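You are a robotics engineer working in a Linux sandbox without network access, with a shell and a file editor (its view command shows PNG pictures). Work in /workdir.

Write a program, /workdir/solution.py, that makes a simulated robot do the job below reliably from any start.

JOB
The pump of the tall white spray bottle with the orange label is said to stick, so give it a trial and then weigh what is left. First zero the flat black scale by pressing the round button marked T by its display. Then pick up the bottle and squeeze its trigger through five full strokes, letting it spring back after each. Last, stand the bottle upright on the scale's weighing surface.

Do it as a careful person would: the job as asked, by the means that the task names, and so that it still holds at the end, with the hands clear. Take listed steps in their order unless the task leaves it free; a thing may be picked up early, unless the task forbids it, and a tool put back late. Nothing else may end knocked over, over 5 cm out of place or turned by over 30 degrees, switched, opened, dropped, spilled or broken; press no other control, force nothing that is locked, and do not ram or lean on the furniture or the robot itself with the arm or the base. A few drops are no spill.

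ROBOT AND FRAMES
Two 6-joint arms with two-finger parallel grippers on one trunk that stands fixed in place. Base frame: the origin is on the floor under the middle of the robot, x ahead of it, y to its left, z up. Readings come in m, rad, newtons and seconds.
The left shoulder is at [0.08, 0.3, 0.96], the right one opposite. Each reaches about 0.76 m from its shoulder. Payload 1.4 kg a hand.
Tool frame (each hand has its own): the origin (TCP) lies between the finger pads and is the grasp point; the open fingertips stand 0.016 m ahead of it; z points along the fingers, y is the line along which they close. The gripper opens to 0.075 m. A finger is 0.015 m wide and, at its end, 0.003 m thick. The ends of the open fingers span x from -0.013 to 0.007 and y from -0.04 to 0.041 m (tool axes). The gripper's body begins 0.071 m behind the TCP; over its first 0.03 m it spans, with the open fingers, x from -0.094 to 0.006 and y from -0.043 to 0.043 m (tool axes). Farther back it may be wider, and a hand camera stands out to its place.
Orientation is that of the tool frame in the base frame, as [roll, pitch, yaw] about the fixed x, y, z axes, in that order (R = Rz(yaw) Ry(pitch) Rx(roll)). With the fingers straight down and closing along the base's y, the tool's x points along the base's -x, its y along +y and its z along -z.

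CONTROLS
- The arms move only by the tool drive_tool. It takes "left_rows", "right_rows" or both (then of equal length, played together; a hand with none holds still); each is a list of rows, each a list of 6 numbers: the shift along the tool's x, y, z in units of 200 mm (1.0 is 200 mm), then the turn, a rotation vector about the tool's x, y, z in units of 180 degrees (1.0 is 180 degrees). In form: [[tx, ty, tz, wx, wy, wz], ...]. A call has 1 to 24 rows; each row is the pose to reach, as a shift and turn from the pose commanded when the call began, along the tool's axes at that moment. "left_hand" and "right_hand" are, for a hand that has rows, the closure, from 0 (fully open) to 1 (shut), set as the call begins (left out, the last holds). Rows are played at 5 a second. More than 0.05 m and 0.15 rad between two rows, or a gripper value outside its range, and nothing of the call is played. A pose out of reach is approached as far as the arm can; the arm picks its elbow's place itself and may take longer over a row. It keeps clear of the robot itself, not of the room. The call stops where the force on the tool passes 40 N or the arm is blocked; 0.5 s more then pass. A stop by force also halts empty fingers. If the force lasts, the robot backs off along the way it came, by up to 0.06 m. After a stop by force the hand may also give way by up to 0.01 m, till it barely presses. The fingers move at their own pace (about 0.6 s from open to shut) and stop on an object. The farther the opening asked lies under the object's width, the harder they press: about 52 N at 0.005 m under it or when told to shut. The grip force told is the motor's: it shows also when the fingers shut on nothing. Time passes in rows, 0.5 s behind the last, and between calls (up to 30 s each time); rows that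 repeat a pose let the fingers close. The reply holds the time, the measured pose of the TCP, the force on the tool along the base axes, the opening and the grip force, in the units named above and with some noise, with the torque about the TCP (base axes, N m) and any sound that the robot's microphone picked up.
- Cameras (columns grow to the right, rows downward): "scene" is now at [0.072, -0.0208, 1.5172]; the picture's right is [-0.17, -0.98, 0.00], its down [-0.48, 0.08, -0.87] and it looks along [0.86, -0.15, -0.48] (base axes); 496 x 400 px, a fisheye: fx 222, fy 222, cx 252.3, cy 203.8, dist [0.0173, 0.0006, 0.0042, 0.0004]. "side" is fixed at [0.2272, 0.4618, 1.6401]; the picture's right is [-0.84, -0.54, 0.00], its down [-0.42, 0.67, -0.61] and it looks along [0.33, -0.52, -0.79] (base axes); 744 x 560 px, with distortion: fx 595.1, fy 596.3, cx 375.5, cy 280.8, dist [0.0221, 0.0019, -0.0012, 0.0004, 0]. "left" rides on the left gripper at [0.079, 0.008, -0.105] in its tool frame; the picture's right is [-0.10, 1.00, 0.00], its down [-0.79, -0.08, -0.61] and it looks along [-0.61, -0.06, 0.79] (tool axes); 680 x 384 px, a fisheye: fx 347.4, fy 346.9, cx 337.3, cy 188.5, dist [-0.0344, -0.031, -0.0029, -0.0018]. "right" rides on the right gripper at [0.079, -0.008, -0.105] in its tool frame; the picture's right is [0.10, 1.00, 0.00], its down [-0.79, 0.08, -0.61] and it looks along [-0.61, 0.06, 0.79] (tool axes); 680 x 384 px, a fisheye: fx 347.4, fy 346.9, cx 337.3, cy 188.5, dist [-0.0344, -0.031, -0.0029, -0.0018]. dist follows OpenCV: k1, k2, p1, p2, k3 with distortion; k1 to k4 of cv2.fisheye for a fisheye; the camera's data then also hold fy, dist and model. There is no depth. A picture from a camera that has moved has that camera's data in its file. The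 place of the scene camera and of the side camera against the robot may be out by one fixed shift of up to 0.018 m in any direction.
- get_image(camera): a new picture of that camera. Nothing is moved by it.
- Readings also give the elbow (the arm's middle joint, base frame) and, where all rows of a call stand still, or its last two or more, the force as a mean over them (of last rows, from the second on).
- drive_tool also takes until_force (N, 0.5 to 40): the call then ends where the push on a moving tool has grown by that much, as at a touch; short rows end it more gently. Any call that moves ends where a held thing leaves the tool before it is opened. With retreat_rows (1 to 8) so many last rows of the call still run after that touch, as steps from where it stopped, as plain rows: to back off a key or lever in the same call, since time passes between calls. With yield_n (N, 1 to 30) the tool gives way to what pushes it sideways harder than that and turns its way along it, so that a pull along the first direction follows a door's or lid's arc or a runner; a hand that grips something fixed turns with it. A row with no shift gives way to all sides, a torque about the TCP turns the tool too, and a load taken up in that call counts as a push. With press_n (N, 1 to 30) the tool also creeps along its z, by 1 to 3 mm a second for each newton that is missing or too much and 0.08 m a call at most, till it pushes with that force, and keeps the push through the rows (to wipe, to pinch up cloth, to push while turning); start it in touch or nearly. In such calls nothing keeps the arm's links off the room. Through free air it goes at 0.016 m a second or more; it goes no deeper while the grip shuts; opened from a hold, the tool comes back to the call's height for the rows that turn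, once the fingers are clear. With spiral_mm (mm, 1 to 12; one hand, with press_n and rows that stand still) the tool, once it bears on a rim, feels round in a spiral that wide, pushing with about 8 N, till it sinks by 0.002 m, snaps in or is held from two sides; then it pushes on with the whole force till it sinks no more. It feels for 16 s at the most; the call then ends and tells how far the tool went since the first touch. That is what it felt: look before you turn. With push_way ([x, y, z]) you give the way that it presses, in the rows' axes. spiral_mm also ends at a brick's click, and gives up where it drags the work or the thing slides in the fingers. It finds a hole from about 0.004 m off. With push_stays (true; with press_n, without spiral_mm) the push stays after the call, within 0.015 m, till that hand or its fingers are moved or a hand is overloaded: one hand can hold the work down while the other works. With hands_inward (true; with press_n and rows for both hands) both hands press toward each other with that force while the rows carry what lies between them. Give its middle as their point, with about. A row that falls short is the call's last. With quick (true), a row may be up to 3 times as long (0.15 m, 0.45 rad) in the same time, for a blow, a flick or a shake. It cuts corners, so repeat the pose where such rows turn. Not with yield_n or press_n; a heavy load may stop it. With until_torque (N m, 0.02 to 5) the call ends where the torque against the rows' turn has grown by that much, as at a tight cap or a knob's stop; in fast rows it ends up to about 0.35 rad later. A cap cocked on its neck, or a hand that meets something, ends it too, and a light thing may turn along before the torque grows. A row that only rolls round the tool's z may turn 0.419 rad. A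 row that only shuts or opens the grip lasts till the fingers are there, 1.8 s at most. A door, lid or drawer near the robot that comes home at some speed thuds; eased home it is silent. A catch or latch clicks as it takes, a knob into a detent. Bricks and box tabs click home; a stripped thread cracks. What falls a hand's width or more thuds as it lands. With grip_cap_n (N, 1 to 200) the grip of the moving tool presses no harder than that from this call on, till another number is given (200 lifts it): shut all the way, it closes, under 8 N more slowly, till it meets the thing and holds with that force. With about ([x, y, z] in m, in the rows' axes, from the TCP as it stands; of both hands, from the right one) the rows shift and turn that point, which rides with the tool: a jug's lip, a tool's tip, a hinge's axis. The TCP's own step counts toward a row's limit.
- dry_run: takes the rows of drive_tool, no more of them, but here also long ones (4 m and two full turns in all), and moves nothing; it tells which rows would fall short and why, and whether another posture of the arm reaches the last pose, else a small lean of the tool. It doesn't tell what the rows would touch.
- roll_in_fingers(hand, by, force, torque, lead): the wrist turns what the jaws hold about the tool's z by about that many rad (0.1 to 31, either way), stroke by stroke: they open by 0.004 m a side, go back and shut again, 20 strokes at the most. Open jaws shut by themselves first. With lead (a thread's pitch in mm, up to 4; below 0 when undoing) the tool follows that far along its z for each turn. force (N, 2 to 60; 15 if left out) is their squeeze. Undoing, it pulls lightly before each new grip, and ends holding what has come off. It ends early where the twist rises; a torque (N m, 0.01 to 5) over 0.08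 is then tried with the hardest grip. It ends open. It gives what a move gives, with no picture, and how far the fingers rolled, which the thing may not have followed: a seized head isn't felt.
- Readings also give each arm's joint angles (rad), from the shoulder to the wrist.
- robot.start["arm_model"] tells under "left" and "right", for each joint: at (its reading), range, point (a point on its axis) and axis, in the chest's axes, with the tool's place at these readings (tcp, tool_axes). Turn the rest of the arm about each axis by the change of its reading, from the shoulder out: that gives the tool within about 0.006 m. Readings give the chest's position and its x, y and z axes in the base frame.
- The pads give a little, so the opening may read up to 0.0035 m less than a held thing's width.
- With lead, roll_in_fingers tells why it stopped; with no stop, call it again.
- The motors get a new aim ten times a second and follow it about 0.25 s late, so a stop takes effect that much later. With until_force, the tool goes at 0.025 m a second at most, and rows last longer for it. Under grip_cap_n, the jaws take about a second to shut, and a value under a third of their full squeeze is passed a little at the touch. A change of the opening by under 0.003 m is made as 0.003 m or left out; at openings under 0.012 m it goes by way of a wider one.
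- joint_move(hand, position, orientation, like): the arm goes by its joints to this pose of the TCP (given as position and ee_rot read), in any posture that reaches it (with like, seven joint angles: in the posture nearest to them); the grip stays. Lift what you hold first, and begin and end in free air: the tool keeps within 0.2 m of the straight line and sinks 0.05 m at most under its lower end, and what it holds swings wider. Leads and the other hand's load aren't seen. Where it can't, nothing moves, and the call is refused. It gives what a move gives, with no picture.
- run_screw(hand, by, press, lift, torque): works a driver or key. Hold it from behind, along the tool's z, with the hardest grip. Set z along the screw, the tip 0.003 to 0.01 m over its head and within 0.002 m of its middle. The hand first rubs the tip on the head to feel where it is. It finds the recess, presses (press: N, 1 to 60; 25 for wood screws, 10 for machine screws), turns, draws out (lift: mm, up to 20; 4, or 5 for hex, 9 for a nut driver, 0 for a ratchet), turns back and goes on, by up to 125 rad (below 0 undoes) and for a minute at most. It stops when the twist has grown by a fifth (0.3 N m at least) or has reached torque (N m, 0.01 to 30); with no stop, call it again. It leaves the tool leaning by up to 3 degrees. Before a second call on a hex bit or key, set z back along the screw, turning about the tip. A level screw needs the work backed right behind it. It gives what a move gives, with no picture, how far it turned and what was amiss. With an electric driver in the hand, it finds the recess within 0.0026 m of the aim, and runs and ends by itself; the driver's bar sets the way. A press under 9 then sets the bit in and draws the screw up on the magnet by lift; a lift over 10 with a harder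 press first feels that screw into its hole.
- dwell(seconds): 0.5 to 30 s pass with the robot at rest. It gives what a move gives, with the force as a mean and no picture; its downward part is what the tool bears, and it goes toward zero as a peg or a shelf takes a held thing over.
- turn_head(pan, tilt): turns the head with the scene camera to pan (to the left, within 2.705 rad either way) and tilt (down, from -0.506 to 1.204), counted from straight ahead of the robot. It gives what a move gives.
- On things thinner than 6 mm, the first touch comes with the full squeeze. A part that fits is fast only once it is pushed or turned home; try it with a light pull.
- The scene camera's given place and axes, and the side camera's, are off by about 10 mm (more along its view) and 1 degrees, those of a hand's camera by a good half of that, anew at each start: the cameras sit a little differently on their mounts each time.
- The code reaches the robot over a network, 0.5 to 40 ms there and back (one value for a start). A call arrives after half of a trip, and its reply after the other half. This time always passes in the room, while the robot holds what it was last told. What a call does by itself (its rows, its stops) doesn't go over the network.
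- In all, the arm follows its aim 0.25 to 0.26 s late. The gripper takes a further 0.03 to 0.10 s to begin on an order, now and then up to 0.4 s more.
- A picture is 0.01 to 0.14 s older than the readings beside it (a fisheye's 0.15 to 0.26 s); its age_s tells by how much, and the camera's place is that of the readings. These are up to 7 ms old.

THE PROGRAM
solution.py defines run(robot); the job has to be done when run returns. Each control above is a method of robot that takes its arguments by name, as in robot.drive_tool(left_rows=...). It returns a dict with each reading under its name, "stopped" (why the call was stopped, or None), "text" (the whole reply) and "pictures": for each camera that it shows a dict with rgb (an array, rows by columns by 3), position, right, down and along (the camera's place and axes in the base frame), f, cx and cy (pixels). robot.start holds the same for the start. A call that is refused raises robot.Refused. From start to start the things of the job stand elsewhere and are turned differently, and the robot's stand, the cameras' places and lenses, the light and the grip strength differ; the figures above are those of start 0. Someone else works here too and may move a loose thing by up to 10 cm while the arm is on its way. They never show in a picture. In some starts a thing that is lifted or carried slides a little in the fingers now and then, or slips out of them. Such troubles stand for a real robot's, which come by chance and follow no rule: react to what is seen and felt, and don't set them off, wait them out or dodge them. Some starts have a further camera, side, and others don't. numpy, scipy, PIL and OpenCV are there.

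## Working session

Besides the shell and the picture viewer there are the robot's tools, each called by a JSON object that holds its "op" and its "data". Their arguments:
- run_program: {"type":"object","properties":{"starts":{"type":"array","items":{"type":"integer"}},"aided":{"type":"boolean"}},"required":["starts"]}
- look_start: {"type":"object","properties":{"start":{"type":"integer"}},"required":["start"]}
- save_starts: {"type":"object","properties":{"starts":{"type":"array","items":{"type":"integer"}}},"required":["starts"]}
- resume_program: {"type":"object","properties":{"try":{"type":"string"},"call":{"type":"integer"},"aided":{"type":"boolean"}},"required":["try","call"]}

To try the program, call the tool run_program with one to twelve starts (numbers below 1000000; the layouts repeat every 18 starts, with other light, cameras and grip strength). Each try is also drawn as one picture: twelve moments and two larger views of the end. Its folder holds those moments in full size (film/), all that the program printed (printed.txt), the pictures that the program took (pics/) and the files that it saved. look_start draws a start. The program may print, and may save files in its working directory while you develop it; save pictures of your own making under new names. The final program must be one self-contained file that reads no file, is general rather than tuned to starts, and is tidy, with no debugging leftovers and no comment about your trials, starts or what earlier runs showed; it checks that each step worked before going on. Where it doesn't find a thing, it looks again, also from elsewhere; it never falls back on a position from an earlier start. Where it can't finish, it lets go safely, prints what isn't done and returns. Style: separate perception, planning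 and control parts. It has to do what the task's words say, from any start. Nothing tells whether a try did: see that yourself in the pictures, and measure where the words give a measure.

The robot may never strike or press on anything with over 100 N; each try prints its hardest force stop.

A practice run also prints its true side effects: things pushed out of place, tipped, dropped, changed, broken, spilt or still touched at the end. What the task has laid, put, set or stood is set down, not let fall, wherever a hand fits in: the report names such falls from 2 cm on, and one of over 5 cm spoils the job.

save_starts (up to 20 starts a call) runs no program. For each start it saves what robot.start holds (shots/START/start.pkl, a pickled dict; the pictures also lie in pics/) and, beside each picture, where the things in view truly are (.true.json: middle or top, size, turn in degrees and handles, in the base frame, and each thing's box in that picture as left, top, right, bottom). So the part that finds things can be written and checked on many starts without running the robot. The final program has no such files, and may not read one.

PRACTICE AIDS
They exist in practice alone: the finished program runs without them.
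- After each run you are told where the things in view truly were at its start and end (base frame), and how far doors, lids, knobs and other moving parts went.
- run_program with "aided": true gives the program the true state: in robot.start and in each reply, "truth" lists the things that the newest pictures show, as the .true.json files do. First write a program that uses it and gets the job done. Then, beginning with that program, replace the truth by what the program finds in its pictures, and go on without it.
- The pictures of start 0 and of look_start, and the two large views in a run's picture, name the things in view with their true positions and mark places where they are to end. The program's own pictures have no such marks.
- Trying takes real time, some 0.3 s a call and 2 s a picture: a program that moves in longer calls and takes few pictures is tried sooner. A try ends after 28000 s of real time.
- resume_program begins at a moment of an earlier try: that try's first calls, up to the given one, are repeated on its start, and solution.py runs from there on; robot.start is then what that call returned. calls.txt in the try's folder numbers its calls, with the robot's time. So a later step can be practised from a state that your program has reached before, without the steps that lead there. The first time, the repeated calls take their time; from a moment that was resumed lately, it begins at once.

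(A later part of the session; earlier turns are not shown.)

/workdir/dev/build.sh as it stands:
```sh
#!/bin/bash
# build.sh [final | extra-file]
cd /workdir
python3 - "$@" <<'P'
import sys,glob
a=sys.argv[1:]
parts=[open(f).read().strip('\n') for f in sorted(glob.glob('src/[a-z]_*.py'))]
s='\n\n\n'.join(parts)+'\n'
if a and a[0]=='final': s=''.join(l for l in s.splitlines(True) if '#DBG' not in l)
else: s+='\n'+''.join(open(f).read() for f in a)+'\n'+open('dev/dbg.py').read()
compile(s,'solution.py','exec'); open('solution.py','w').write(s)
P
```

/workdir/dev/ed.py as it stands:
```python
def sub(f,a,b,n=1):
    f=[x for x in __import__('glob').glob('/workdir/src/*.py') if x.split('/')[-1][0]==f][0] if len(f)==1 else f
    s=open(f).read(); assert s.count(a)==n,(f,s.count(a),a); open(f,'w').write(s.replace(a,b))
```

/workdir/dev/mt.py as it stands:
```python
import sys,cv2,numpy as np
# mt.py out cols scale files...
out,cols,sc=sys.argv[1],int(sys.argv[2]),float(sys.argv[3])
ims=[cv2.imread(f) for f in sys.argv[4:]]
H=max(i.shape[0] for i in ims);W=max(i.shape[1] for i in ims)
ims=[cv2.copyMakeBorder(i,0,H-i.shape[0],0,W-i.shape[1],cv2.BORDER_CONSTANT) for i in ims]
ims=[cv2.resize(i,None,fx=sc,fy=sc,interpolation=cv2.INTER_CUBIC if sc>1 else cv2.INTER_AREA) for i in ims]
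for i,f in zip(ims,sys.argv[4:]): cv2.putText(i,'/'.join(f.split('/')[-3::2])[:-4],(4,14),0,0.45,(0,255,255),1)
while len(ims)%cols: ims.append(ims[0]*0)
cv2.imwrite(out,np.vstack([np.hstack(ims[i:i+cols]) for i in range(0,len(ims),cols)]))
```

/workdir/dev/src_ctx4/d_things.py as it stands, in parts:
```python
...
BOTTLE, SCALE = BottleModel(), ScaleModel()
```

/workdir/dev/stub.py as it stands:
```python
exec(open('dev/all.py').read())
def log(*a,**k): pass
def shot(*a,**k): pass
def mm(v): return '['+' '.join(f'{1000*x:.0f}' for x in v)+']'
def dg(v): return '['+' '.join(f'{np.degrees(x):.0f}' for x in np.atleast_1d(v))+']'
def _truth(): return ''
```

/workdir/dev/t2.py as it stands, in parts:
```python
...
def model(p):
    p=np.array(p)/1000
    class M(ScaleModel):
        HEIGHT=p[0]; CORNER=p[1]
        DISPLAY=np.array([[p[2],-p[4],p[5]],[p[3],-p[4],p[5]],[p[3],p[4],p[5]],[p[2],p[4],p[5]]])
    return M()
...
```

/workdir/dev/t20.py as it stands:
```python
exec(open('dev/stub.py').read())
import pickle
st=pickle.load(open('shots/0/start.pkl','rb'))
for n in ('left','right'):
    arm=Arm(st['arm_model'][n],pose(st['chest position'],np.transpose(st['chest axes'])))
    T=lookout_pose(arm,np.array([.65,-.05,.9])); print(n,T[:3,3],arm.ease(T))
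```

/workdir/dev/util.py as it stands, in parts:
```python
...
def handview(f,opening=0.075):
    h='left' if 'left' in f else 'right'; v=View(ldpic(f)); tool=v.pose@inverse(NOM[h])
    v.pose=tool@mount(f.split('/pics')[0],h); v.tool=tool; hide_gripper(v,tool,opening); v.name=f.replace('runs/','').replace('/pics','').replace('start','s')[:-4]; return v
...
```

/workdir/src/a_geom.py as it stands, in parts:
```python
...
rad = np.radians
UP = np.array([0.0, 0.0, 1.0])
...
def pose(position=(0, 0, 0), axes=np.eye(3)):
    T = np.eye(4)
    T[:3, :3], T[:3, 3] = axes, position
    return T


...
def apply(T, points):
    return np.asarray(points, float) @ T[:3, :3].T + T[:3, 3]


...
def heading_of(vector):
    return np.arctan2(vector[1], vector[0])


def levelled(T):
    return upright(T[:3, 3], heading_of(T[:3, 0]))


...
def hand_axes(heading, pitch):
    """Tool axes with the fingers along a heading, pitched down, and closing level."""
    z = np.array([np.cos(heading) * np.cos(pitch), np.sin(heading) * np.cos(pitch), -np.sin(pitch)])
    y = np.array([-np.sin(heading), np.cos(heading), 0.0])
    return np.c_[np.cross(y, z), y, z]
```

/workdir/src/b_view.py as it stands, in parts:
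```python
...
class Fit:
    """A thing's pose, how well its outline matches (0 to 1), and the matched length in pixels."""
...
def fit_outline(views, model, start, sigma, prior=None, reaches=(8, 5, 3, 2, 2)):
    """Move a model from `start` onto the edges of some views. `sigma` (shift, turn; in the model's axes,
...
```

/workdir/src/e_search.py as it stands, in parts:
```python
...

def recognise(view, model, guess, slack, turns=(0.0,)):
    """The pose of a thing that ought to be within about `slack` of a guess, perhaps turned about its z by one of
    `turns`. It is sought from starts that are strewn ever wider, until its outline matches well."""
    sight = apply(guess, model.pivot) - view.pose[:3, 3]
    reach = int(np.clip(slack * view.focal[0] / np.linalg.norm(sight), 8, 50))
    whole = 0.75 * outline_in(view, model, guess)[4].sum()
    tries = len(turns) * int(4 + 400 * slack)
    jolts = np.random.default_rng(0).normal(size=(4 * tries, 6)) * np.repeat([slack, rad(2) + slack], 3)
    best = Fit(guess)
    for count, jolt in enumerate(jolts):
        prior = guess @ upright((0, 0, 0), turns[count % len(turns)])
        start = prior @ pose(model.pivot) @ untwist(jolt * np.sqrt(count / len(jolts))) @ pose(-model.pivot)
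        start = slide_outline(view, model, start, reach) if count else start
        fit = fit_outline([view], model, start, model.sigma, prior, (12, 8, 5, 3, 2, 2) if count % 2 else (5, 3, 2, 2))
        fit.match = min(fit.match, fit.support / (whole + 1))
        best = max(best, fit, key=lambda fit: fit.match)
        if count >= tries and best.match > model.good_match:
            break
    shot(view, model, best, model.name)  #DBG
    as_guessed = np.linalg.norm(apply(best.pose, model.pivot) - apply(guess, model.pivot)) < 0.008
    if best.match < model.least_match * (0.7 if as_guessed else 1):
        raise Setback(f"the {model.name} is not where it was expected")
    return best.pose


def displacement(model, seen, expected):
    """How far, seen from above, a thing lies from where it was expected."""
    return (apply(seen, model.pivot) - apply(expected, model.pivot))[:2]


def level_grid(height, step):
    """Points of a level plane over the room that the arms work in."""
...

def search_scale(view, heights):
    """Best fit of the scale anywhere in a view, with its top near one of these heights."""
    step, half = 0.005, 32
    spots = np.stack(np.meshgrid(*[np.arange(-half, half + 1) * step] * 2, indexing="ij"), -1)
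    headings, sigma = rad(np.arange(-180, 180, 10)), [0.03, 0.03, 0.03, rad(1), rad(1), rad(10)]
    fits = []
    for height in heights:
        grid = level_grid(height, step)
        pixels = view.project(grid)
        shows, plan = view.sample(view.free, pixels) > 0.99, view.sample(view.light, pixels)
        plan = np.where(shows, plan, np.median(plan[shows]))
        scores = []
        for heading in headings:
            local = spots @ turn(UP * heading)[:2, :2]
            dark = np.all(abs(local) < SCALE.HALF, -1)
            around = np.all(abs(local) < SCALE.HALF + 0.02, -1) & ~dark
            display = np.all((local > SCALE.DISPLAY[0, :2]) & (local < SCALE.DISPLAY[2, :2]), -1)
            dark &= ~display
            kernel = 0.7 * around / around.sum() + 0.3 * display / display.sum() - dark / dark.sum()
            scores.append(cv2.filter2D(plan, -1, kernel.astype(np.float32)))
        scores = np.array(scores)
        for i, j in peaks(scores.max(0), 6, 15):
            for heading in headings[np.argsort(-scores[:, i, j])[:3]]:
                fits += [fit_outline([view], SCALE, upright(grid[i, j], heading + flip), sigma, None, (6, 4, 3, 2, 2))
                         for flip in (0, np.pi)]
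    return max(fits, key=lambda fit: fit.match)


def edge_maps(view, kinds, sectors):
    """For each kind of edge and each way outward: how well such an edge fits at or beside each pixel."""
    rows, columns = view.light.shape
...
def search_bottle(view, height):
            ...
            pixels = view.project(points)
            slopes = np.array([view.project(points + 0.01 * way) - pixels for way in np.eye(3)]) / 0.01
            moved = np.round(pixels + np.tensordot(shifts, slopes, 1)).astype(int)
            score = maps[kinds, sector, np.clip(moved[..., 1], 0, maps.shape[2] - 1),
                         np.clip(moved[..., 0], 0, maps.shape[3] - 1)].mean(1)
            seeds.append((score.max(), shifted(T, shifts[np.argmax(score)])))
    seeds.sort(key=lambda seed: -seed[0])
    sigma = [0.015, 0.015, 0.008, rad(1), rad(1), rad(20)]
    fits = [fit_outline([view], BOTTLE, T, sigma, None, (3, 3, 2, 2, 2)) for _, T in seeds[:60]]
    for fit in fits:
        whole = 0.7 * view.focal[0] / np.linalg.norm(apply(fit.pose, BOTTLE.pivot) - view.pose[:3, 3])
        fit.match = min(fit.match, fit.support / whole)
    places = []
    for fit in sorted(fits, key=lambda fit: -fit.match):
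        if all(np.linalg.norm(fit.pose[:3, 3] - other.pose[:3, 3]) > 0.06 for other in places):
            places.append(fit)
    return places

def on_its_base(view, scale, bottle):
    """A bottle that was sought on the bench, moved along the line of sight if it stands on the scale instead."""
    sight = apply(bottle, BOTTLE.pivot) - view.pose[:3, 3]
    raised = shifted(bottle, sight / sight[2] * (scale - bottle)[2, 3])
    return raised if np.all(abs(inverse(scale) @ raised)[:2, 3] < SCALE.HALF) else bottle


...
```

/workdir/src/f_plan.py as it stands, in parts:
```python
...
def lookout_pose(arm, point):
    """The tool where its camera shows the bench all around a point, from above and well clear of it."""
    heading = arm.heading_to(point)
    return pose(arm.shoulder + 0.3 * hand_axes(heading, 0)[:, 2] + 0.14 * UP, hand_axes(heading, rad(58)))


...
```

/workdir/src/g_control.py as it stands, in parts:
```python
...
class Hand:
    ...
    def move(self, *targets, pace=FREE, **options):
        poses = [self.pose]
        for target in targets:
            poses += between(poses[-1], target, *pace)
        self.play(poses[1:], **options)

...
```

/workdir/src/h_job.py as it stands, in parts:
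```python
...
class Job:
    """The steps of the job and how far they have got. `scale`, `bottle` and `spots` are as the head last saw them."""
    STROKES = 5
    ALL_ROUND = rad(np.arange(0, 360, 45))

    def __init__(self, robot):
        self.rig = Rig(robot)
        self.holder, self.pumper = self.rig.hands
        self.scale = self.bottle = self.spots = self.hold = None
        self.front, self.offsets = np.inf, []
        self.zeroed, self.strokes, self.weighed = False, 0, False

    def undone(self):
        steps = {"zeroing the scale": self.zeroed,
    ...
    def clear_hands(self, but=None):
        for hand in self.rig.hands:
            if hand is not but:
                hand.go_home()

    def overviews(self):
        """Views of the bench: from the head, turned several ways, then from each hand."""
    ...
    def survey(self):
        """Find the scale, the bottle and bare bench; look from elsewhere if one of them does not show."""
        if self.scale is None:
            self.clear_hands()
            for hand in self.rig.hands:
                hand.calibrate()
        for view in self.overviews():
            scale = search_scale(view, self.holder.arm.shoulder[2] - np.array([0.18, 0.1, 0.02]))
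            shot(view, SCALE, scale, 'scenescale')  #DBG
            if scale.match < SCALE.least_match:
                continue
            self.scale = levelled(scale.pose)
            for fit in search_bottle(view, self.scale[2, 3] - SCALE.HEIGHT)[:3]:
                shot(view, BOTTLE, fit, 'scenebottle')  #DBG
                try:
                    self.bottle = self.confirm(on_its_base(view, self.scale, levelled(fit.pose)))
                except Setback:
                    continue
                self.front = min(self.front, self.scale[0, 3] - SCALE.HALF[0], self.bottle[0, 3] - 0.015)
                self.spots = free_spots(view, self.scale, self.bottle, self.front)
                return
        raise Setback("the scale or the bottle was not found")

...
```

{"op": "run_program", "data": {"starts": [201,206]}}

```text
start 201: the program ran to its end; ended at 573 s after 303 calls; force stops 0; side effects: none; picture: runs/013_start201/film.png
truly, at the start (base frame, m): parts scale tare button middle [0.579, 0.095, 0.879], slid to -0.0 (shut 0.0, open 0.002); spray bottle middle [0.614, -0.205, 0.995], turned 176.0 degrees; spray bottle trigger middle [0.651, -0.208, 1.085], turned to -0.0 degrees (shut 0.0, open 20.0); parts scale pan top [0.683, 0.15, 0.878], turned -90.0 degrees; parts scale middle [0.665, 0.15, 0.869], turned -90.0 degrees; big nut middle [0.6, 0.53, 0.864], turned -50.0 degrees; long bolt middle [0.641, 0.581, 0.865], turned 20.0 degrees; big nut middle [0.692, 0.555, 0.864], turned -70.0 degrees; big nut middle [0.71, 0.535, 0.864], turned -90.0 degrees; wire brush middle [0.806, 0.32, 0.88], turned -88.0 degrees; right workbench drawer middle [0.779, -0.319, 0.735], slid to 0.0 (shut 0.0, open 0.544); left workbench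 drawer middle [0.779, 0.419, 0.735], slid to 0.0 (shut 0.0, open 0.544); cross screwdriver middle [0.825, -0.33, 0.875], turned 98.0 degrees; long bolt middle [0.697, 0.618, 0.865], turned -138.0 degrees; long bolt middle [0.748, 0.568, 0.865], turned -98.0 degrees
truly, at the end (base frame, m): parts scale tare button middle [0.579, 0.095, 0.879], slid to -0.0 (shut 0.0, open 0.002); spray bottle middle [0.687, 0.155, 1.013], turned 172.0 degrees; spray bottle trigger middle [0.724, 0.15, 1.103], turned to -0.0 degrees (shut 0.0, open 20.0); parts scale pan top [0.683, 0.15, 0.878], turned -90.0 degrees; big nut middle [0.6, 0.53, 0.864], turned -50.0 degrees; parts scale middle [0.665, 0.15, 0.869], turned -90.0 degrees
truly, parts that move: parts scale tare button slides from 0 (shut) to 2 (open) mm: -0 at the start, -0 to 2 on the way, -0 at the end; spray bottle trigger turns from 0 (shut) to 20 (open) degrees: -0 at the start, -0 to 20 on the way, -0 at the end; right workbench drawer slides from 0 (shut) to 544 (open) mm: 0 at the start, 0 to 0 on the way, 0 at the end; left workbench drawer slides from 0 (shut) to 544 (open) mm: 0 at the start, 0 to 0 on the way, 0 at the end; bracket bolt turns from 0 (shut) to 200 (open) degrees: 0 at the start, 0 to 0 on the way, 0 at the end; started nail slides from 0 (shut) to 24 (open) mm: 0 at the start, 0 to 0 on the way, 0 at the end; started screw turns from 0 (shut) to 1656 (open) degrees: 0 at the start, 0 to 0 on the way, 0 at the end; ultrasonic bath power button slides from 0 (shut) to 2 (open) mm: -0 at the start, -0 to -0 on the way, -0 at the end
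Setback: the scale or the bottle was not found
Setback: the bottle has been moved
Setback: the bottle has been moved
Setback: the scale or the bottle was not found
Setback: the scale or the bottle was not found
Setback: the scale or the bottle was not found
Setback: the scale or the bottle was not found
Setback: the scale or the bottle was not found
Setback: the scale or the bottle was not found
Setback: the scale or the bottle was not found
Setback: the scale or the bottle was not found
Setback: the scale or the bottle was not found
Setback: the scale or the bottle was not found
Setback: the scale or the bottle was not found
Setback: the scale or the bottle was not found
Setback: the scale or the bottle was not found
Not done: standing the bottle on the scale
calls 303 t=573 cpu=166

start 206: the program ran to its end; ended at 417 s after 250 calls; force stops 0; side effects: none; picture: runs/013_start206/film.png
truly, at the start (base frame, m): parts scale tare button middle [0.579, 0.045, 0.879], slid to -0.0 (shut 0.0, open 0.002); spray bottle middle [0.655, -0.229, 0.995], turned -19.0 degrees; spray bottle trigger middle [0.62, -0.218, 1.085], turned to -0.0 degrees (shut 0.0, open 20.0); parts scale pan top [0.683, 0.1, 0.878], turned -90.0 degrees; parts scale middle [0.665, 0.1, 0.869], turned -90.0 degrees; long bolt middle [0.641, 0.531, 0.865], turned 20.0 degrees; big nut middle [0.692, 0.505, 0.864], turned -70.0 degrees; big nut middle [0.71, 0.485, 0.864], turned -90.0 degrees; long bolt middle [0.697, 0.568, 0.865], turned -138.0 degrees; wire brush middle [0.806, 0.27, 0.88], turned -88.0 degrees; long bolt middle [0.748, 0.518, 0.865], turned -98.0 degrees; right workbench drawer middle [0.779, -0.369, 0.735], slid to 0.0 (shut 0.0, open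 0.544); left workbench drawer middle [0.779, 0.369, 0.735], slid to 0.0 (shut 0.0, open 0.544); vice jaw middle [0.535, 0.7, 0.93], slid to 0.0 (shut 0.0, open 0.08); cross screwdriver middle [0.825, -0.38, 0.875], turned 98.0 degrees
truly, at the end (base frame, m): parts scale tare button middle [0.579, 0.045, 0.879], slid to -0.0 (shut 0.0, open 0.002); spray bottle middle [0.688, 0.103, 1.013], turned 161.0 degrees; spray bottle trigger middle [0.723, 0.091, 1.103], turned to -0.0 degrees (shut 0.0, open 20.0); parts scale pan top [0.683, 0.1, 0.878], turned -90.0 degrees; big nut middle [0.6, 0.48, 0.864], turned -50.0 degrees; parts scale middle [0.665, 0.1, 0.869], turned -90.0 degrees; long bolt middle [0.641, 0.531, 0.865], turned 20.0 degrees
truly, parts that move: parts scale tare button slides from 0 (shut) to 2 (open) mm: -0 at the start, -0 to 2 on the way, -0 at the end; spray bottle trigger turns from 0 (shut) to 20 (open) degrees: -0 at the start, -0 to 20 on the way, -0 at the end; right workbench drawer slides from 0 (shut) to 544 (open) mm: 0 at the start, 0 to 0 on the way, 0 at the end; left workbench drawer slides from 0 (shut) to 544 (open) mm: 0 at the start, 0 to 0 on the way, 0 at the end; vice jaw slides from 0 (shut) to 80 (open) mm: 0 at the start, 0 to 0 on the way, 0 at the end; vice screw bar turns from 0 (shut) to 200 (open) degrees: 0 at the start, 0 to 0 on the way, 0 at the end; bracket bolt turns from 0 (shut) to 200 (open) degrees: 0 at the start, 0 to 0 on the way, 0 at the end; started nail slides from 0 (shut) to 24 (open) mm: 0 at the start, 0 to 0 on the way, 0 at the end
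Setback: the scale or the bottle was not found
Setback: the scale or the bottle was not found
Setback: the scale or the bottle was not found
Setback: the scale or the bottle was not found
Setback: the scale or the bottle was not found
Setback: the scale or the bottle was not found
Setback: the scale or the bottle was not found
Setback: the scale or the bottle was not found
Setback: the scale or the bottle was not found
Setback: the scale or the bottle was not found
Not done: standing the bottle on the scale
calls 250 t=417 cpu=73
```

```bash
cd /workdir && ls runs | tail -3 && grep -E "scenescale|scenebottle|SETBACK|PLAN|offset" runs/013_start206/log.txt | cut -c1-120 | head -40; echo; grep -E "scenescale|scenebottle|SETBACK|offset" runs/013_start201/log.txt | cut -c1-120 | head -50
```

```text
012_start122
013_start201
013_start206
#6 SEE scenescale m=0.30 s=200 [683 186 940] up[-0 -0] h[179]
#9 SEE scenescale m=0.81 s=436 [581 53 875] up[1 -1] h[-1]
#9 SEE scenebottle m=0.24 s=133 [655 -230 1049] up[-0 0] h[-28]
#14 offset [4 -11] 
#16 offset [3 -12] 
#21 offset [3 -12] 
#29 SEE scenescale m=0.37 s=107 [942 78 781] up[-0 -0] h[179]
#32 SEE scenescale m=0.81 s=430 [580 54 873] up[1 -1] h[-0]
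#32 SEE scenebottle m=0.21 s=109 [690 -225 1049] up[0 -0] h[-25]
#34 PLAN right grasp[180 0 0] place[620 -65 851] stand[-69 160][-109] 
#45 offset [-25 -8] 
#66 SEE scenescale m=0.83 s=523 [590 45 881] up[-1 -1] h[-0]
#66 SEE scenebottle m=0.51 s=416 [608 -78 1060] up[-1 -1] h[-112]
#69 PLAN right grasp[90 10 0] place[620 -80 862] stand[0 0][-60] 
#79 offset [1 -4] 
#94 SEE scenescale m=0.83 s=526 [589 45 879] up[-1 -1] h[-0]
#94 SEE scenebottle m=0.42 s=272 [621 -91 1058] up[-1 -1] h[-63]
#97 PLAN left grasp[0 0 -10] place[620 -110 860] standNone 
#108 offset [-2 -6] 
#117 PLAN pump [605 -95 860][-37] 
#182 SEE scenescale m=0.35 s=54 [1053 37 875] up[-0 -0] h[89]
#185 SEE scenescale m=0.41 s=229 [560 47 880] up[0 -0] h[-1]
#185 SETBACK the scale or the bottle was not found 
#189 SEE scenescale m=0.36 s=49 [1051 37 877] up[-0 -0] h[90]
#192 SEE scenescale m=0.37 s=51 [827 528 945] up[0 0] h[178]
#192 SETBACK the scale or the bottle was not found 
#196 SEE scenescale m=0.39 s=53 [1054 39 876] up[-0 0] h[90]
#199 SEE scenescale m=0.37 s=51 [825 529 945] up[0 0] h[179]
#199 SETBACK the scale or the bottle was not found 
#203 SEE scenescale m=0.35 s=27 [892 -564 868] up[0 -0] h[111]
#206 SEE scenescale m=0.42 s=233 [560 50 880] up[-0 -0] h[-1]
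#206 SETBACK the scale or the bottle was not found 
#210 SEE scenescale m=0.29 s=97 [1060 247 844] up[1 -0] h[86]
#213 SEE scenescale m=0.37 s=50 [824 523 946] up[0 0] h[179]
#213 SETBACK the scale or the bottle was not found 
#217 SEE scenescale m=0.30 s=271 [497 71 913] up[1 -0] h[-2]
#220 SEE scenescale m=0.42 s=233 [561 47 880] up[-0 -0] h[-2]
#220 SETBACK the scale or the bottle was not found 
#224 SEE scenescale m=0.35 s=49 [1055 40 875] up[0 0] h[90]
#227 SEE scenescale m=0.42 s=233 [560 46 881] up[0 -0] h[-1]

#6 SEE scenescale m=0.71 s=512 [579 78 880] up[1 2] h[0]
#6 SEE scenebottle m=0.19 s=65 [699 -318 1059] up[0 -0] h[25]
#9 SEE scenebottle m=0.17 s=66 [628 -246 1056] up[-0 -0] h[-169]
#14 offset [4 10] 
#17 offset [5 15] 
#22 offset [4 16] 
#31 SEE scenescale m=0.72 s=510 [578 78 880] up[1 2] h[0]
#31 SEE scenebottle m=0.17 s=57 [716 -325 1058] up[0 0] h[-87]
#34 SEE scenebottle m=0.16 s=57 [681 -275 1065] up[0 0] h[-67]
#36 SEE scenebottle m=0.12 s=34 [993 -526 1056] up[-0 -0] h[26]
#41 SEE scenescale m=0.39 s=182 [573 267 873] up[0 -0] h[-89]
#41 SETBACK the scale or the bottle was not found 
#45 SEE scenescale m=0.72 s=516 [579 78 880] up[1 2] h[0]
#45 SEE scenebottle m=0.19 s=66 [699 -315 1059] up[0 0] h[25]
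#48 SEE scenebottle m=0.17 s=68 [632 -246 1056] up[-0 0] h[-180]
#66 offset [-18 40] 
#66 SETBACK the bottle has been moved 
#70 SEE scenescale m=0.71 s=511 [579 79 880] up[1 2] h[0]
#70 SEE scenebottle m=0.19 s=65 [698 -316 1059] up[-0 -0] h[23]
#73 SEE scenebottle m=0.16 s=63 [653 -248 1057] up[0 0] h[-9]
#86 offset [-38 41] 
#86 SETBACK the bottle has been moved 
#90 SEE scenescale m=0.71 s=511 [579 78 880] up[1 2] h[0]
#90 SEE scenebottle m=0.17 s=58 [717 -324 1058] up[0 0] h[-84]
#93 SEE scenebottle m=0.15 s=59 [628 -246 1056] up[-0 -0] h[-170]
#106 offset [-14 38] 
#126 SEE scenescale m=0.40 s=124 [378 168 868] up[-0 -0] h[-87]
#129 SEE scenescale m=0.44 s=141 [483 -208 879] up[-0 0] h[91]
#129 SETBACK the scale or the bottle was not found 
#133 SEE scenescale m=0.40 s=124 [377 172 870] up[-0 -0] h[-87]
#136 SEE scenescale m=0.44 s=93 [829 379 788] up[-0 0] h[-179]
#136 SETBACK the scale or the bottle was not found 
#140 SEE scenescale m=0.40 s=125 [376 173 871] up[-0 -0] h[-87]
#143 SEE scenescale m=0.40 s=92 [823 379 788] up[-0 0] h[-179]
#143 SETBACK the scale or the bottle was not found 
#147 SEE scenescale m=0.71 s=512 [579 78 880] up[1 2] h[0]
#147 SEE scenebottle m=0.26 s=181 [610 -35 1058] up[1 1] h[2]
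#165 offset [-4 23] 
#235 SEE scenescale m=0.40 s=125 [374 173 872] up[-0 -0] h[-87]
#238 SEE scenescale m=0.39 s=184 [572 267 871] up[0 -0] h[-88]
#238 SETBACK the scale or the bottle was not found 
#242 SEE scenescale m=0.40 s=126 [374 175 873] up[-0 -0] h[-87]
#245 SEE scenescale m=0.39 s=185 [571 267 871] up[0 -0] h[-88]
#245 SETBACK the scale or the bottle was not found 
#249 SEE scenescale m=0.40 s=125 [377 172 869] up[-0 -0] h[-87]
#252 SEE scenescale m=0.34 s=154 [591 297 855] up[-0 0] h[-89]
#252 SETBACK the scale or the bottle was not found 
#256 SEE scenescale m=0.39 s=126 [372 173 875] up[-0 -0] h[-87]
#259 SEE scenescale m=0.39 s=183 [572 269 872] up[-0 -0] h[-88]
#259 SETBACK the scale or the bottle was not found 
```

```bash
cd /workdir && rm -f v/a.png && python3 dev/mt.py v/a.png 2 0.75 runs/013_start206/fit_006_scenescale.jpg runs/013_start206/fit_009_scenescale.jpg runs/013_start206/fit_182_scenescale.jpg runs/013_start206/fit_185_scenescale.jpg runs/013_start201/fit_006_scenebottle.jpg runs/013_start201/fit_041_scenescale.jpg
```

```text
(no output)
```

View /workdir/v/a.png

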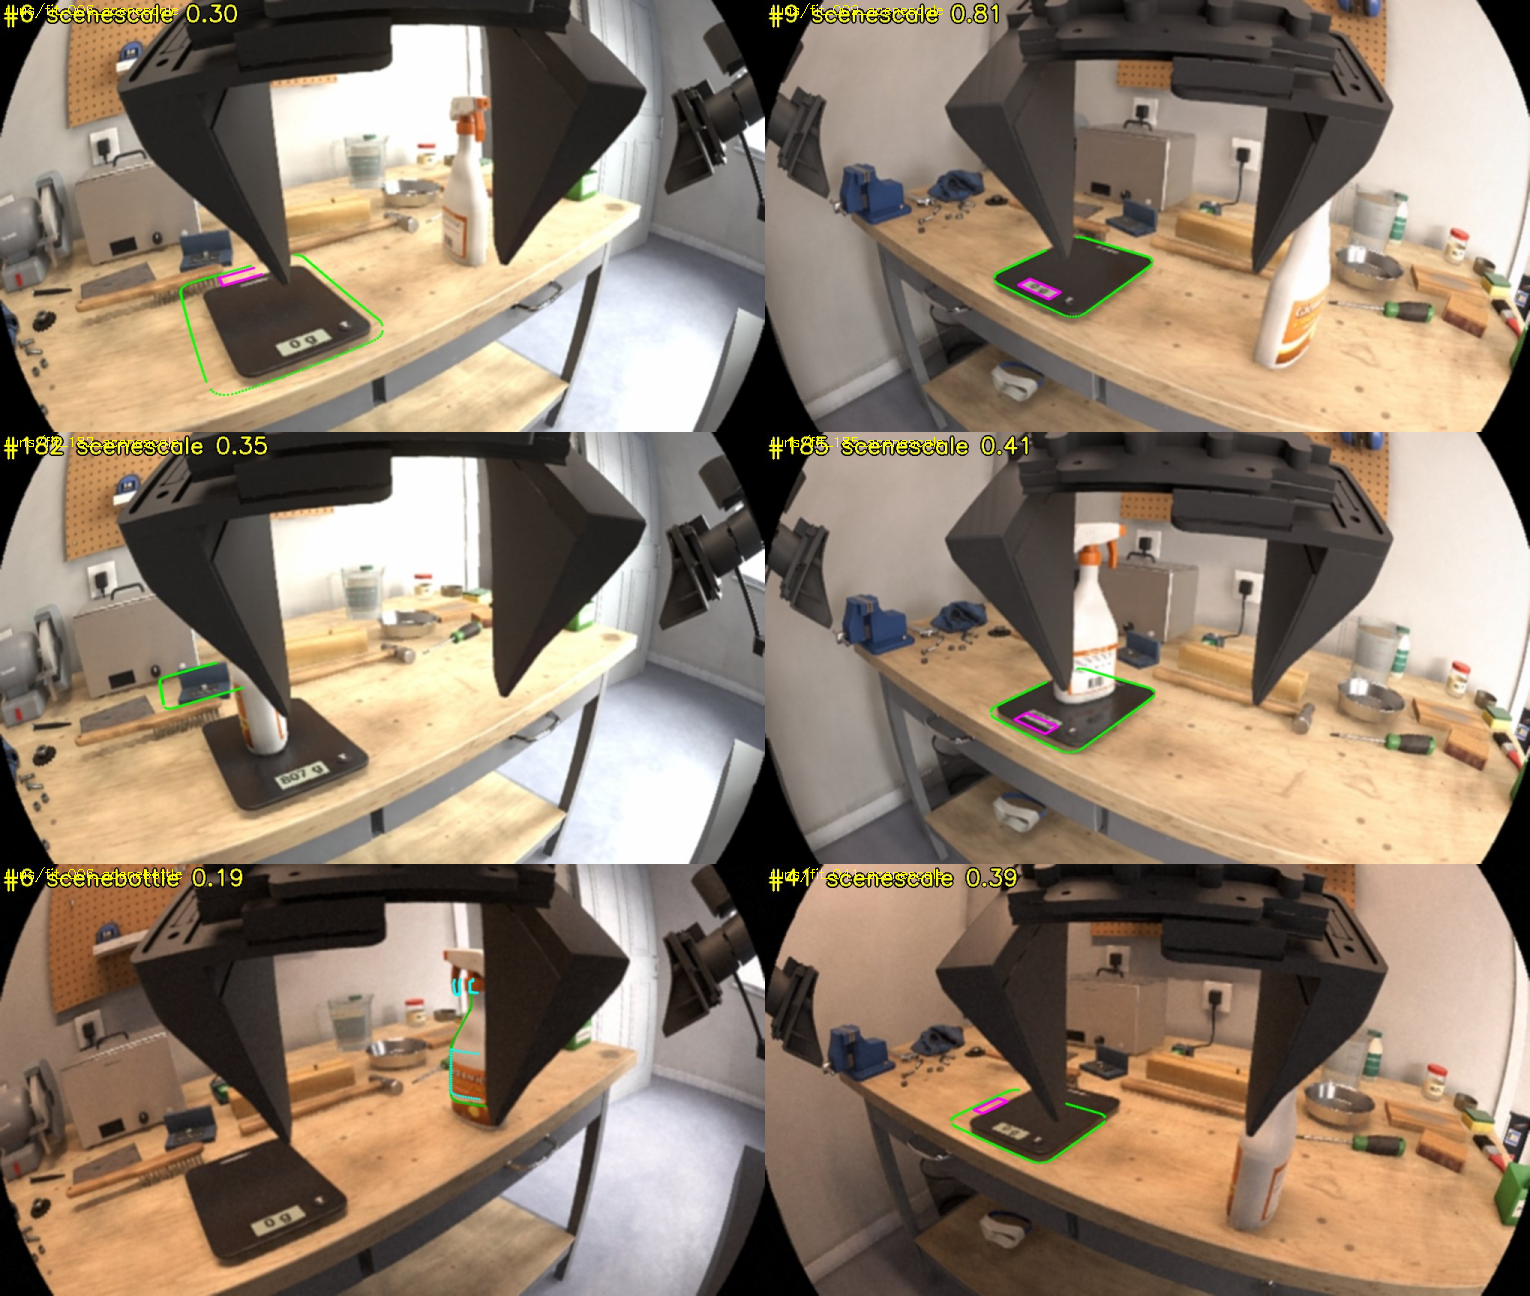

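```bash
cd /workdir && cat dev/all.py && grep -n "^def \|^class " dev/util.py dev/ds.py && ls runs/013_start206/pics | head -8 && cat runs/013_start206/pics/$(ls runs/013_start206/pics | grep json | head -1) && grep -h scenescale runs/01[012]_*/log.txt | awk '{print $4,$5}' | sort | awk 'NR<6||NR%15==0'
```

```text
import glob
for _f in sorted(glob.glob('src/[a-z]_*.py')): exec(compile(open(_f).read(),_f,'exec'))
exec(open('dev/util.py').read())
dev/util.py:4:def meas(rep,h): return pose(rep[h+'_position'],Rotation.from_euler('xyz',rep[h+'_ee_rot']).as_matrix())
dev/util.py:5:def ldpic(f):
dev/util.py:7:def start(s): return pickle.load(open(f'shots/{s}/start.pkl','rb'))
dev/util.py:8:def things(s):
dev/util.py:13:def true_bottle(s):
dev/util.py:15:def overlay(view,model,T,z=2,box=None,txt='',flip=False):
dev/util.py:26:def sheet(ims,cols,f='v/a.png'):
dev/util.py:32:def mount(d,h):
dev/util.py:35:def handview(f,opening=0.075):
dev/util.py:38:class SideView(View):
000_left.json
000_left.png
000_right.json
000_right.png
000_scene.json
000_scene.png
000_side.json
000_side.png
{"position": [0.3189, 0.307, 0.9905], "right": [0.1071, 0.9942, 0.005], "down": [0.7838, -0.0875, 0.6149], "along": [0.6117, -0.0619, -0.7886], "f": 347.4, "cx": 337.3, "cy": 188.5, "fy": 346.9, "dist": [-0.0344, -0.031, -0.0029, -0.0018], "model": "fisheye", "age_s": 0.218}m=0.63 s=154
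m=0.64 s=157
m=0.64 s=177
m=0.65 s=161
m=0.66 s=164
m=0.68 s=193
m=0.72 s=205
m=0.73 s=210
m=0.75 s=214
m=0.79 s=243
m=0.82 s=238
```

```bash
cd /workdir && sed -n 1,60p dev/ds.py
```

```text
# dataset of hand pictures with logged fits: python3 dev/ds.py out.pkl runs...
exec(open('dev/stub.py').read())
import re
out=[]
for d in sys.argv[2:]:
    c=pickle.load(open(d+'/calls.pkl','rb'))
    files=sorted(f for f in glob.glob(d+'/pics/*.png') if not os.path.basename(f).startswith('000'))
    gi=[i for i,x in enumerate(c) if x[0]=='get_image']
    if len(gi)!=len(files): print('mismatch',d,len(gi),len(files)); continue
    F=dict(zip(gi,files)); seen={}
    for l in open(d+'/log.txt'):
        m=re.match(r'#(\d+) SEE (bottle|scale) m=([\d.]+) s=\d+ \[(.*?)\] up\[(.*?)\] h\[(.*?)\]',l)
        if m: seen[int(m[1]),m[2]]=(float(m[3]),np.array(m[4].split(),float)/1000,rad(np.array(m[5].split(),float)),rad(float(m[6])))
    for (n,name),(match,p,up,h) in seen.items():
        if n not in F: continue
        hand=c[n][1]['camera']; op=[x[2][hand+'_opening'] for x in c[:n+1] if hand+'_opening' in x[2]][-1]
        model=BOTTLE if name=='bottle' else SCALE
        z=unit(np.r_[up,np.sqrt(max(0,1-up@up))]); x=np.array([np.cos(h),np.sin(h),0]); x[2]=-(x@z)/z[2]; x=unit(x)
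        R=np.c_[x,np.cross(z,x),z]; T=pose(p-R@model.pivot,R)
        tr={t['name']:t for t in c[n][2].get('truth',[])}; G=None
        if name=='bottle' and 'spray bottle' in tr and tr['spray bottle']['tilt']<10:
            b=tr['spray bottle']; G=upright([*b['centre'][:2],b['foot_top_z'][0]],rad(b['yaw']+180))
        if name=='scale' and 'parts scale' in tr: G=pose(np.array(tr['parts scale']['centre'])+[0,0,.009])
        out.append(dict(f=F[n],op=op,name=name,match=match,T=T,G=G,n=n))
pickle.dump(out,open(sys.argv[1],'wb'))
for name in('bottle','scale'):
    m=np.array([0]+[o['match'] for o in out if o['name']==name]); print(name,len(m),np.histogram(m,np.arange(0,.95,.05))[0])
    model=BOTTLE if name=='bottle' else SCALE
    e=np.array([np.r_[1000*(apply(o['T'],model.pivot)-apply(o['G'],model.pivot)),np.degrees(turn_vector(o['T'][:3,:3]@o['G'][:3,:3].T))] for o in out if o['name']==name and o['G'] is not None and o['match']>(.33 if name=='bottle' else .6)])
    print(' vs truth mean',e.mean(0),'sd',e.std(0),'max',abs(e).max(0))
```

```bash
cd /workdir && python3 - <<'P'
exec(open('dev/ed.py').read())
sub('e','''def recognise(view, model, guess, slack, turns=(0.0,)):
    """The pose of a thing that ought''','''def best_fit(view, model, guess, slack, turns=(0.0,)):
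    """The fit of a thing that ought''')
sub('e','''            break
    shot(view, model, best, model.name)  #DBG
''','''            break
    return best


def recognise(view, model, guess, slack, turns=(0.0,)):
    """The pose of a thing near a guess. A weaker match will do if it bears the guess out."""
    best = best_fit(view, model, guess, slack, turns)
    shot(view, model, best, model.name)  #DBG
''')
sub('e','''def search_scale(view''','''def distinct(view, model, fits):
    """The best fit at each place, best first. One that lies mostly out of sight counts for less."""
    for fit in fits:
        whole = 0.7 * view.focal[0] / np.linalg.norm(apply(fit.pose, model.pivot) - view.pose[:3, 3])
        fit.match = min(fit.match, fit.support / whole)
    places = []
    for fit in sorted(fits, key=lambda fit: -fit.match):
        if all(np.linalg.norm(fit.pose[:3, 3] - other.pose[:3, 3]) > 0.06 for other in places):
            places.append(fit)
    return places


def search_scale(view''')
sub('e','''                         for flip in (0, np.pi)]
    return max(fits, key=lambda fit: fit.match)
''','''                         for flip in (0, np.pi)]
    fits = distinct(view, SCALE, fits)
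    if fits[0].match < SCALE.least_match:
        fits = distinct(view, SCALE, [best_fit(view, SCALE, fit.pose, 0.04, (0, np.pi)) for fit in fits[:4]])
    return fits[0]
''')
s=open('src/e_search.py').read()
a=s.index('    fits = [fit_outline([view], BOTTLE, T, sigma'); b=s.index('def on_its_base')
s=s[:a]+'''    return distinct(view, BOTTLE, [fit_outline([view], BOTTLE, T, sigma, None, (3, 3, 2, 2, 2)) for _, T in seeds[:60]])


'''+s[b:]
open('src/e_search.py','w').write(s)
sub('f','''pose(arm.shoulder + 0.3 * hand_axes(heading, 0)[:, 2] + 0.14 * UP, hand_axes(heading, rad(58)))''','''pose(arm.shoulder + 0.27 * hand_axes(heading, 0)[:, 2] + 0.15 * UP, hand_axes(heading, rad(47)))''')
sub('h','''        for hand in self.rig.hands:
            self.clear_hands()
            hand.move(lookout_pose(hand.arm, ahead))
''','''        for aside, hand in product((-0.1, 0.1), self.rig.hands):
            self.clear_hands()
            hand.move(lookout_pose(hand.arm, ahead + [0, aside, 0]))
''')
sub('h','''        for view in self.overviews():
            scale = search_scale(view, self.holder.arm.shoulder[2] - np.array([0.18, 0.1, 0.02]))
            shot(view, SCALE, scale, 'scenescale')  #DBG
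            if scale.match < SCALE.least_match:
                continue
            self.scale = levelled(scale.pose)
''','''        scale = Fit(None)
        for view in self.overviews():
            scale = max(scale, search_scale(view, self.holder.arm.shoulder[2] - BELOW_SHOULDER), key=Fit.merit)
            shot(view, SCALE, scale, 'scenescale')  #DBG
            if scale.match < SCALE.least_match:
                continue
            self.scale = levelled(scale.pose)
'''.replace('BELOW_SHOULDER','self.LEVELS').replace('key=Fit.merit','key=lambda fit: fit.match'))
sub('h','''    ALL_ROUND = rad(np.arange(0, 360, 45))
''','''    ALL_ROUND = rad(np.arange(0, 360, 45))
    LEVELS = np.array([0.18, 0.1, 0.02])    # how far below the shoulders the scale is sought
''')
sub('h','''            scale = max(scale, search_scale(view, self.holder.arm.shoulder[2] - self.LEVELS), key=lambda fit: fit.match)
''','''            scale = max(scale, search_scale(view, heights), key=lambda fit: fit.match)
''')
sub('h','''        scale = Fit(None)
''','''        scale, heights = Fit(None), self.holder.arm.shoulder[2] - self.LEVELS
''')
P
sed -i "s/shot(view, SCALE, scale, 'scenescale')  #DBG/scale.pose is None or shot(view, SCALE, scale, 'scenescale')  #DBG/" src/h_job.py
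cat > dev/t21.py <<'P'
exec(open('dev/stub.py').read())
import re,time
for d in sys.argv[1:]:
    c=pickle.load(open(d+'/calls.pkl','rb'))
    files=sorted(f for f in glob.glob(d+'/pics/*.png') if not os.path.basename(f).startswith('000'))
    gi=[i for i,x in enumerate(c) if x[0]=='get_image']; F=dict(zip(gi,files))
    ns=[(int(m[1]),m[2]) for l in open(d+'/log.txt') if (m:=re.match(r'#(\d+) SEE scenescale m=([\d.]+)',l))]
    for n,old in ns[:4]+ns[-4:]:
        v=handview(F[n]); v=v[0] if isinstance(v,tuple) else v
        t=time.time(); f=search_scale(v,np.array([.78,.86,.94]))
        print(n,c[n][1]['camera'],old,f'{f.match:.2f}',mm(f.pose[:3,3]),dg(heading_of(f.pose[:3,0])),f'{time.time()-t:.1f}s')
P
sed -n 32,38p dev/util.py; python3 dev/t20.py; python3 dev/t21.py runs/013_start206 runs/013_start201
```

```text
def mount(d,h):
    if (d,h) not in _M: _M[d,h]=calibrate_mount(ldpic(f'{d}/pics/000_{h}.png'),NOM[h],0.075).pose
    return _M[d,h]
def handview(f,opening=0.075):
    h='left' if 'left' in f else 'right'; v=View(ldpic(f)); tool=v.pose@inverse(NOM[h])
    v.pose=tool@mount(f.split('/pics')[0],h); v.tool=tool; hide_gripper(v,tool,opening); v.name=f.replace('runs/','').replace('/pics','').replace('start','s')[:-4]; return v
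class SideView(View):
left [0.31  0.159 1.11 ] 0.5110003832999648
right [ 0.327 -0.192  1.11 ] 0.5127858160875958
6 left 0.30 0.83 [675 98 880] [-0] 0.9s
9 right 0.81 0.81 [669 106 872] [-1] 0.9s
29 left 0.37 0.83 [675 98 880] [-0] 0.9s
32 right 0.81 0.81 [668 107 870] [-0] 0.9s
238 left 0.33 0.63 [650 108 897] [-0] 7.2s
241 right 0.34 0.45 [636 105 888] [-97] 6.2s
245 left 0.40 0.65 [658 105 892] [-0] 8.1s
248 right 0.41 0.75 [668 105 872] [-0] 6.6s
6 left 0.71 0.71 [663 131 873] [-0] 1.0s
31 left 0.72 0.71 [663 131 874] [-0] 1.0s
41 right 0.39 0.56 [621 116 904] [3] 7.5s
45 left 0.72 0.72 [663 131 873] [-0] 1.0s
291 left 0.40 0.34 [653 106 850] [90] 7.8s
294 right 0.35 0.51 [613 105 909] [1] 6.9s
298 left 0.40 0.36 [778 282 921] [97] 8.6s
301 right 0.35 0.55 [622 114 903] [1] 7.8s
```

```bash
cd /workdir && cat > dev/inject2.py <<'P'
# emulate "the head finds nothing" in the first two surveys and once the strokes are done
_ov0=Job.overviews; _N=[0]
def _ov(self):
    _N[0]+=1; skip=3 if _N[0]<=2 or self.strokes==5 else 0
    for i,v in enumerate(_ov0(self)):
        if i>=skip: yield v
Job.overviews=_ov
P
dev/build.sh dev/inject2.py
```

```text
(no output)
```

{"op": "run_program", "data": {"starts": [219,224]}}

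```text
start 219: the program ran to its end; ended at 287 s after 197 calls; force stops 0; side effects: none; picture: runs/014_start219/film.png
truly, at the start (base frame, m): parts scale tare button middle [0.579, 0.095, 0.879], slid to -0.0 (shut 0.0, open 0.002); spray bottle middle [0.614, -0.205, 0.995], turned 176.0 degrees; spray bottle trigger middle [0.651, -0.208, 1.085], turned to -0.0 degrees (shut 0.0, open 20.0); parts scale pan top [0.683, 0.15, 0.878], turned -90.0 degrees; parts scale middle [0.665, 0.15, 0.869], turned -90.0 degrees; big nut middle [0.6, 0.53, 0.864], turned -50.0 degrees; long bolt middle [0.641, 0.581, 0.865], turned 20.0 degrees; big nut middle [0.692, 0.555, 0.864], turned -70.0 degrees; big nut middle [0.71, 0.535, 0.864], turned -90.0 degrees; wire brush middle [0.806, 0.32, 0.88], turned -88.0 degrees; right workbench drawer middle [0.779, -0.319, 0.735], slid to 0.0 (shut 0.0, open 0.544); left workbench drawer middle [0.779, 0.419, 0.735], slid to 0.0 (shut 0.0, open 0.544); cross screwdriver middle [0.825, -0.33, 0.875], turned 98.0 degrees; long bolt middle [0.697, 0.618, 0.865], turned -138.0 degrees; long bolt middle [0.748, 0.568, 0.865], turned -98.0 degrees
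truly, at the end (base frame, m): parts scale tare button middle [0.579, 0.095, 0.879], slid to -0.0 (shut 0.0, open 0.002); spray bottle middle [0.687, 0.155, 1.013], turned 172.0 degrees; spray bottle trigger middle [0.723, 0.15, 1.103], turned to -0.0 degrees (shut 0.0, open 20.0); parts scale pan top [0.683, 0.15, 0.878], turned -90.0 degrees; big nut middle [0.6, 0.53, 0.864], turned -50.0 degrees; parts scale middle [0.665, 0.15, 0.869], turned -90.0 degrees
truly, parts that move: parts scale tare button slides from 0 (shut) to 2 (open) mm: -0 at the start, -0 to 1.3 on the way, -0 at the end; spray bottle trigger turns from 0 (shut) to 20 (open) degrees: -0 at the start, -0 to 20 on the way, -0 at the end; right workbench drawer slides from 0 (shut) to 544 (open) mm: 0 at the start, 0 to 0 on the way, 0 at the end; left workbench drawer slides from 0 (shut) to 544 (open) mm: 0 at the start, 0 to 0 on the way, 0 at the end; bracket bolt turns from 0 (shut) to 200 (open) degrees: 0 at the start, 0 to 0 on the way, 0 at the end; started nail slides from 0 (shut) to 24 (open) mm: 0 at the start, 0 to 0 on the way, 0 at the end; started screw turns from 0 (shut) to 1656 (open) degrees: 0 at the start, 0 to 0 on the way, 0 at the end; ultrasonic bath power button slides from 0 (shut) to 2 (open) mm: -0 at the start, -0 to -0 on the way, -0 at the end
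Setback: the bottle has been moved
Done.
calls 197 t=287 cpu=77

start 224: the program ran to its end; ended at 363 s after 225 calls; force stops 0; side effects: none; picture: runs/014_start224/film.png
truly, at the start (base frame, m): parts scale tare button middle [0.579, 0.045, 0.879], slid to -0.0 (shut 0.0, open 0.002); spray bottle middle [0.655, -0.229, 0.995], turned -19.0 degrees; spray bottle trigger middle [0.62, -0.218, 1.085], turned to -0.0 degrees (shut 0.0, open 20.0); parts scale pan top [0.683, 0.1, 0.878], turned -90.0 degrees; big nut middle [0.6, 0.48, 0.864], turned -50.0 degrees; long bolt middle [0.641, 0.531, 0.865], turned 20.0 degrees; parts scale middle [0.665, 0.1, 0.869], turned -90.0 degrees; big nut middle [0.692, 0.505, 0.864], turned -70.0 degrees; big nut middle [0.71, 0.485, 0.864], turned -90.0 degrees; long bolt middle [0.697, 0.568, 0.865], turned -138.0 degrees; long bolt middle [0.748, 0.518, 0.865], turned -98.0 degrees; wire brush middle [0.806, 0.27, 0.88], turned -88.0 degrees; right workbench drawer middle [0.779, -0.369, 0.735], slid to 0.0 (shut 0.0, open 0.544); left workbench drawer middle [0.779, 0.369, 0.735], slid to 0.0 (shut 0.0, open 0.544); vice jaw middle [0.535, 0.7, 0.93], slid to 0.0 (shut 0.0, open 0.08); cross screwdriver middle [0.825, -0.38, 0.875], turned 98.0 degrees
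truly, at the end (base frame, m): parts scale tare button middle [0.579, 0.045, 0.879], slid to -0.0 (shut 0.0, open 0.002); spray bottle middle [0.689, 0.103, 1.013], turned 160.0 degrees; spray bottle trigger middle [0.724, 0.091, 1.103], turned to -0.0 degrees (shut 0.0, open 20.0); parts scale pan top [0.683, 0.1, 0.878], turned -90.0 degrees; big nut middle [0.6, 0.48, 0.864], turned -50.0 degrees; long bolt middle [0.641, 0.531, 0.865], turned 20.0 degrees; parts scale middle [0.665, 0.1, 0.869], turned -90.0 degrees
truly, parts that move: parts scale tare button slides from 0 (shut) to 2 (open) mm: -0 at the start, -0 to 2 on the way, -0 at the end; spray bottle trigger turns from 0 (shut) to 20 (open) degrees: -0 at the start, -0 to 20 on the way, -0 at the end; right workbench drawer slides from 0 (shut) to 544 (open) mm: 0 at the start, 0 to 0 on the way, 0 at the end; left workbench drawer slides from 0 (shut) to 544 (open) mm: 0 at the start, 0 to 0 on the way, 0 at the end; vice jaw slides from 0 (shut) to 80 (open) mm: 0 at the start, 0 to 0 on the way, 0 at the end; vice screw bar turns from 0 (shut) to 200 (open) degrees: 0 at the start, 0 to 0 on the way, 0 at the end; bracket bolt turns from 0 (shut) to 200 (open) degrees: 0 at the start, 0 to 0 on the way, 0 at the end; started nail slides from 0 (shut) to 24 (open) mm: 0 at the start, 0 to 0 on the way, 0 at the end
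Done.
calls 225 t=363 cpu=107
```

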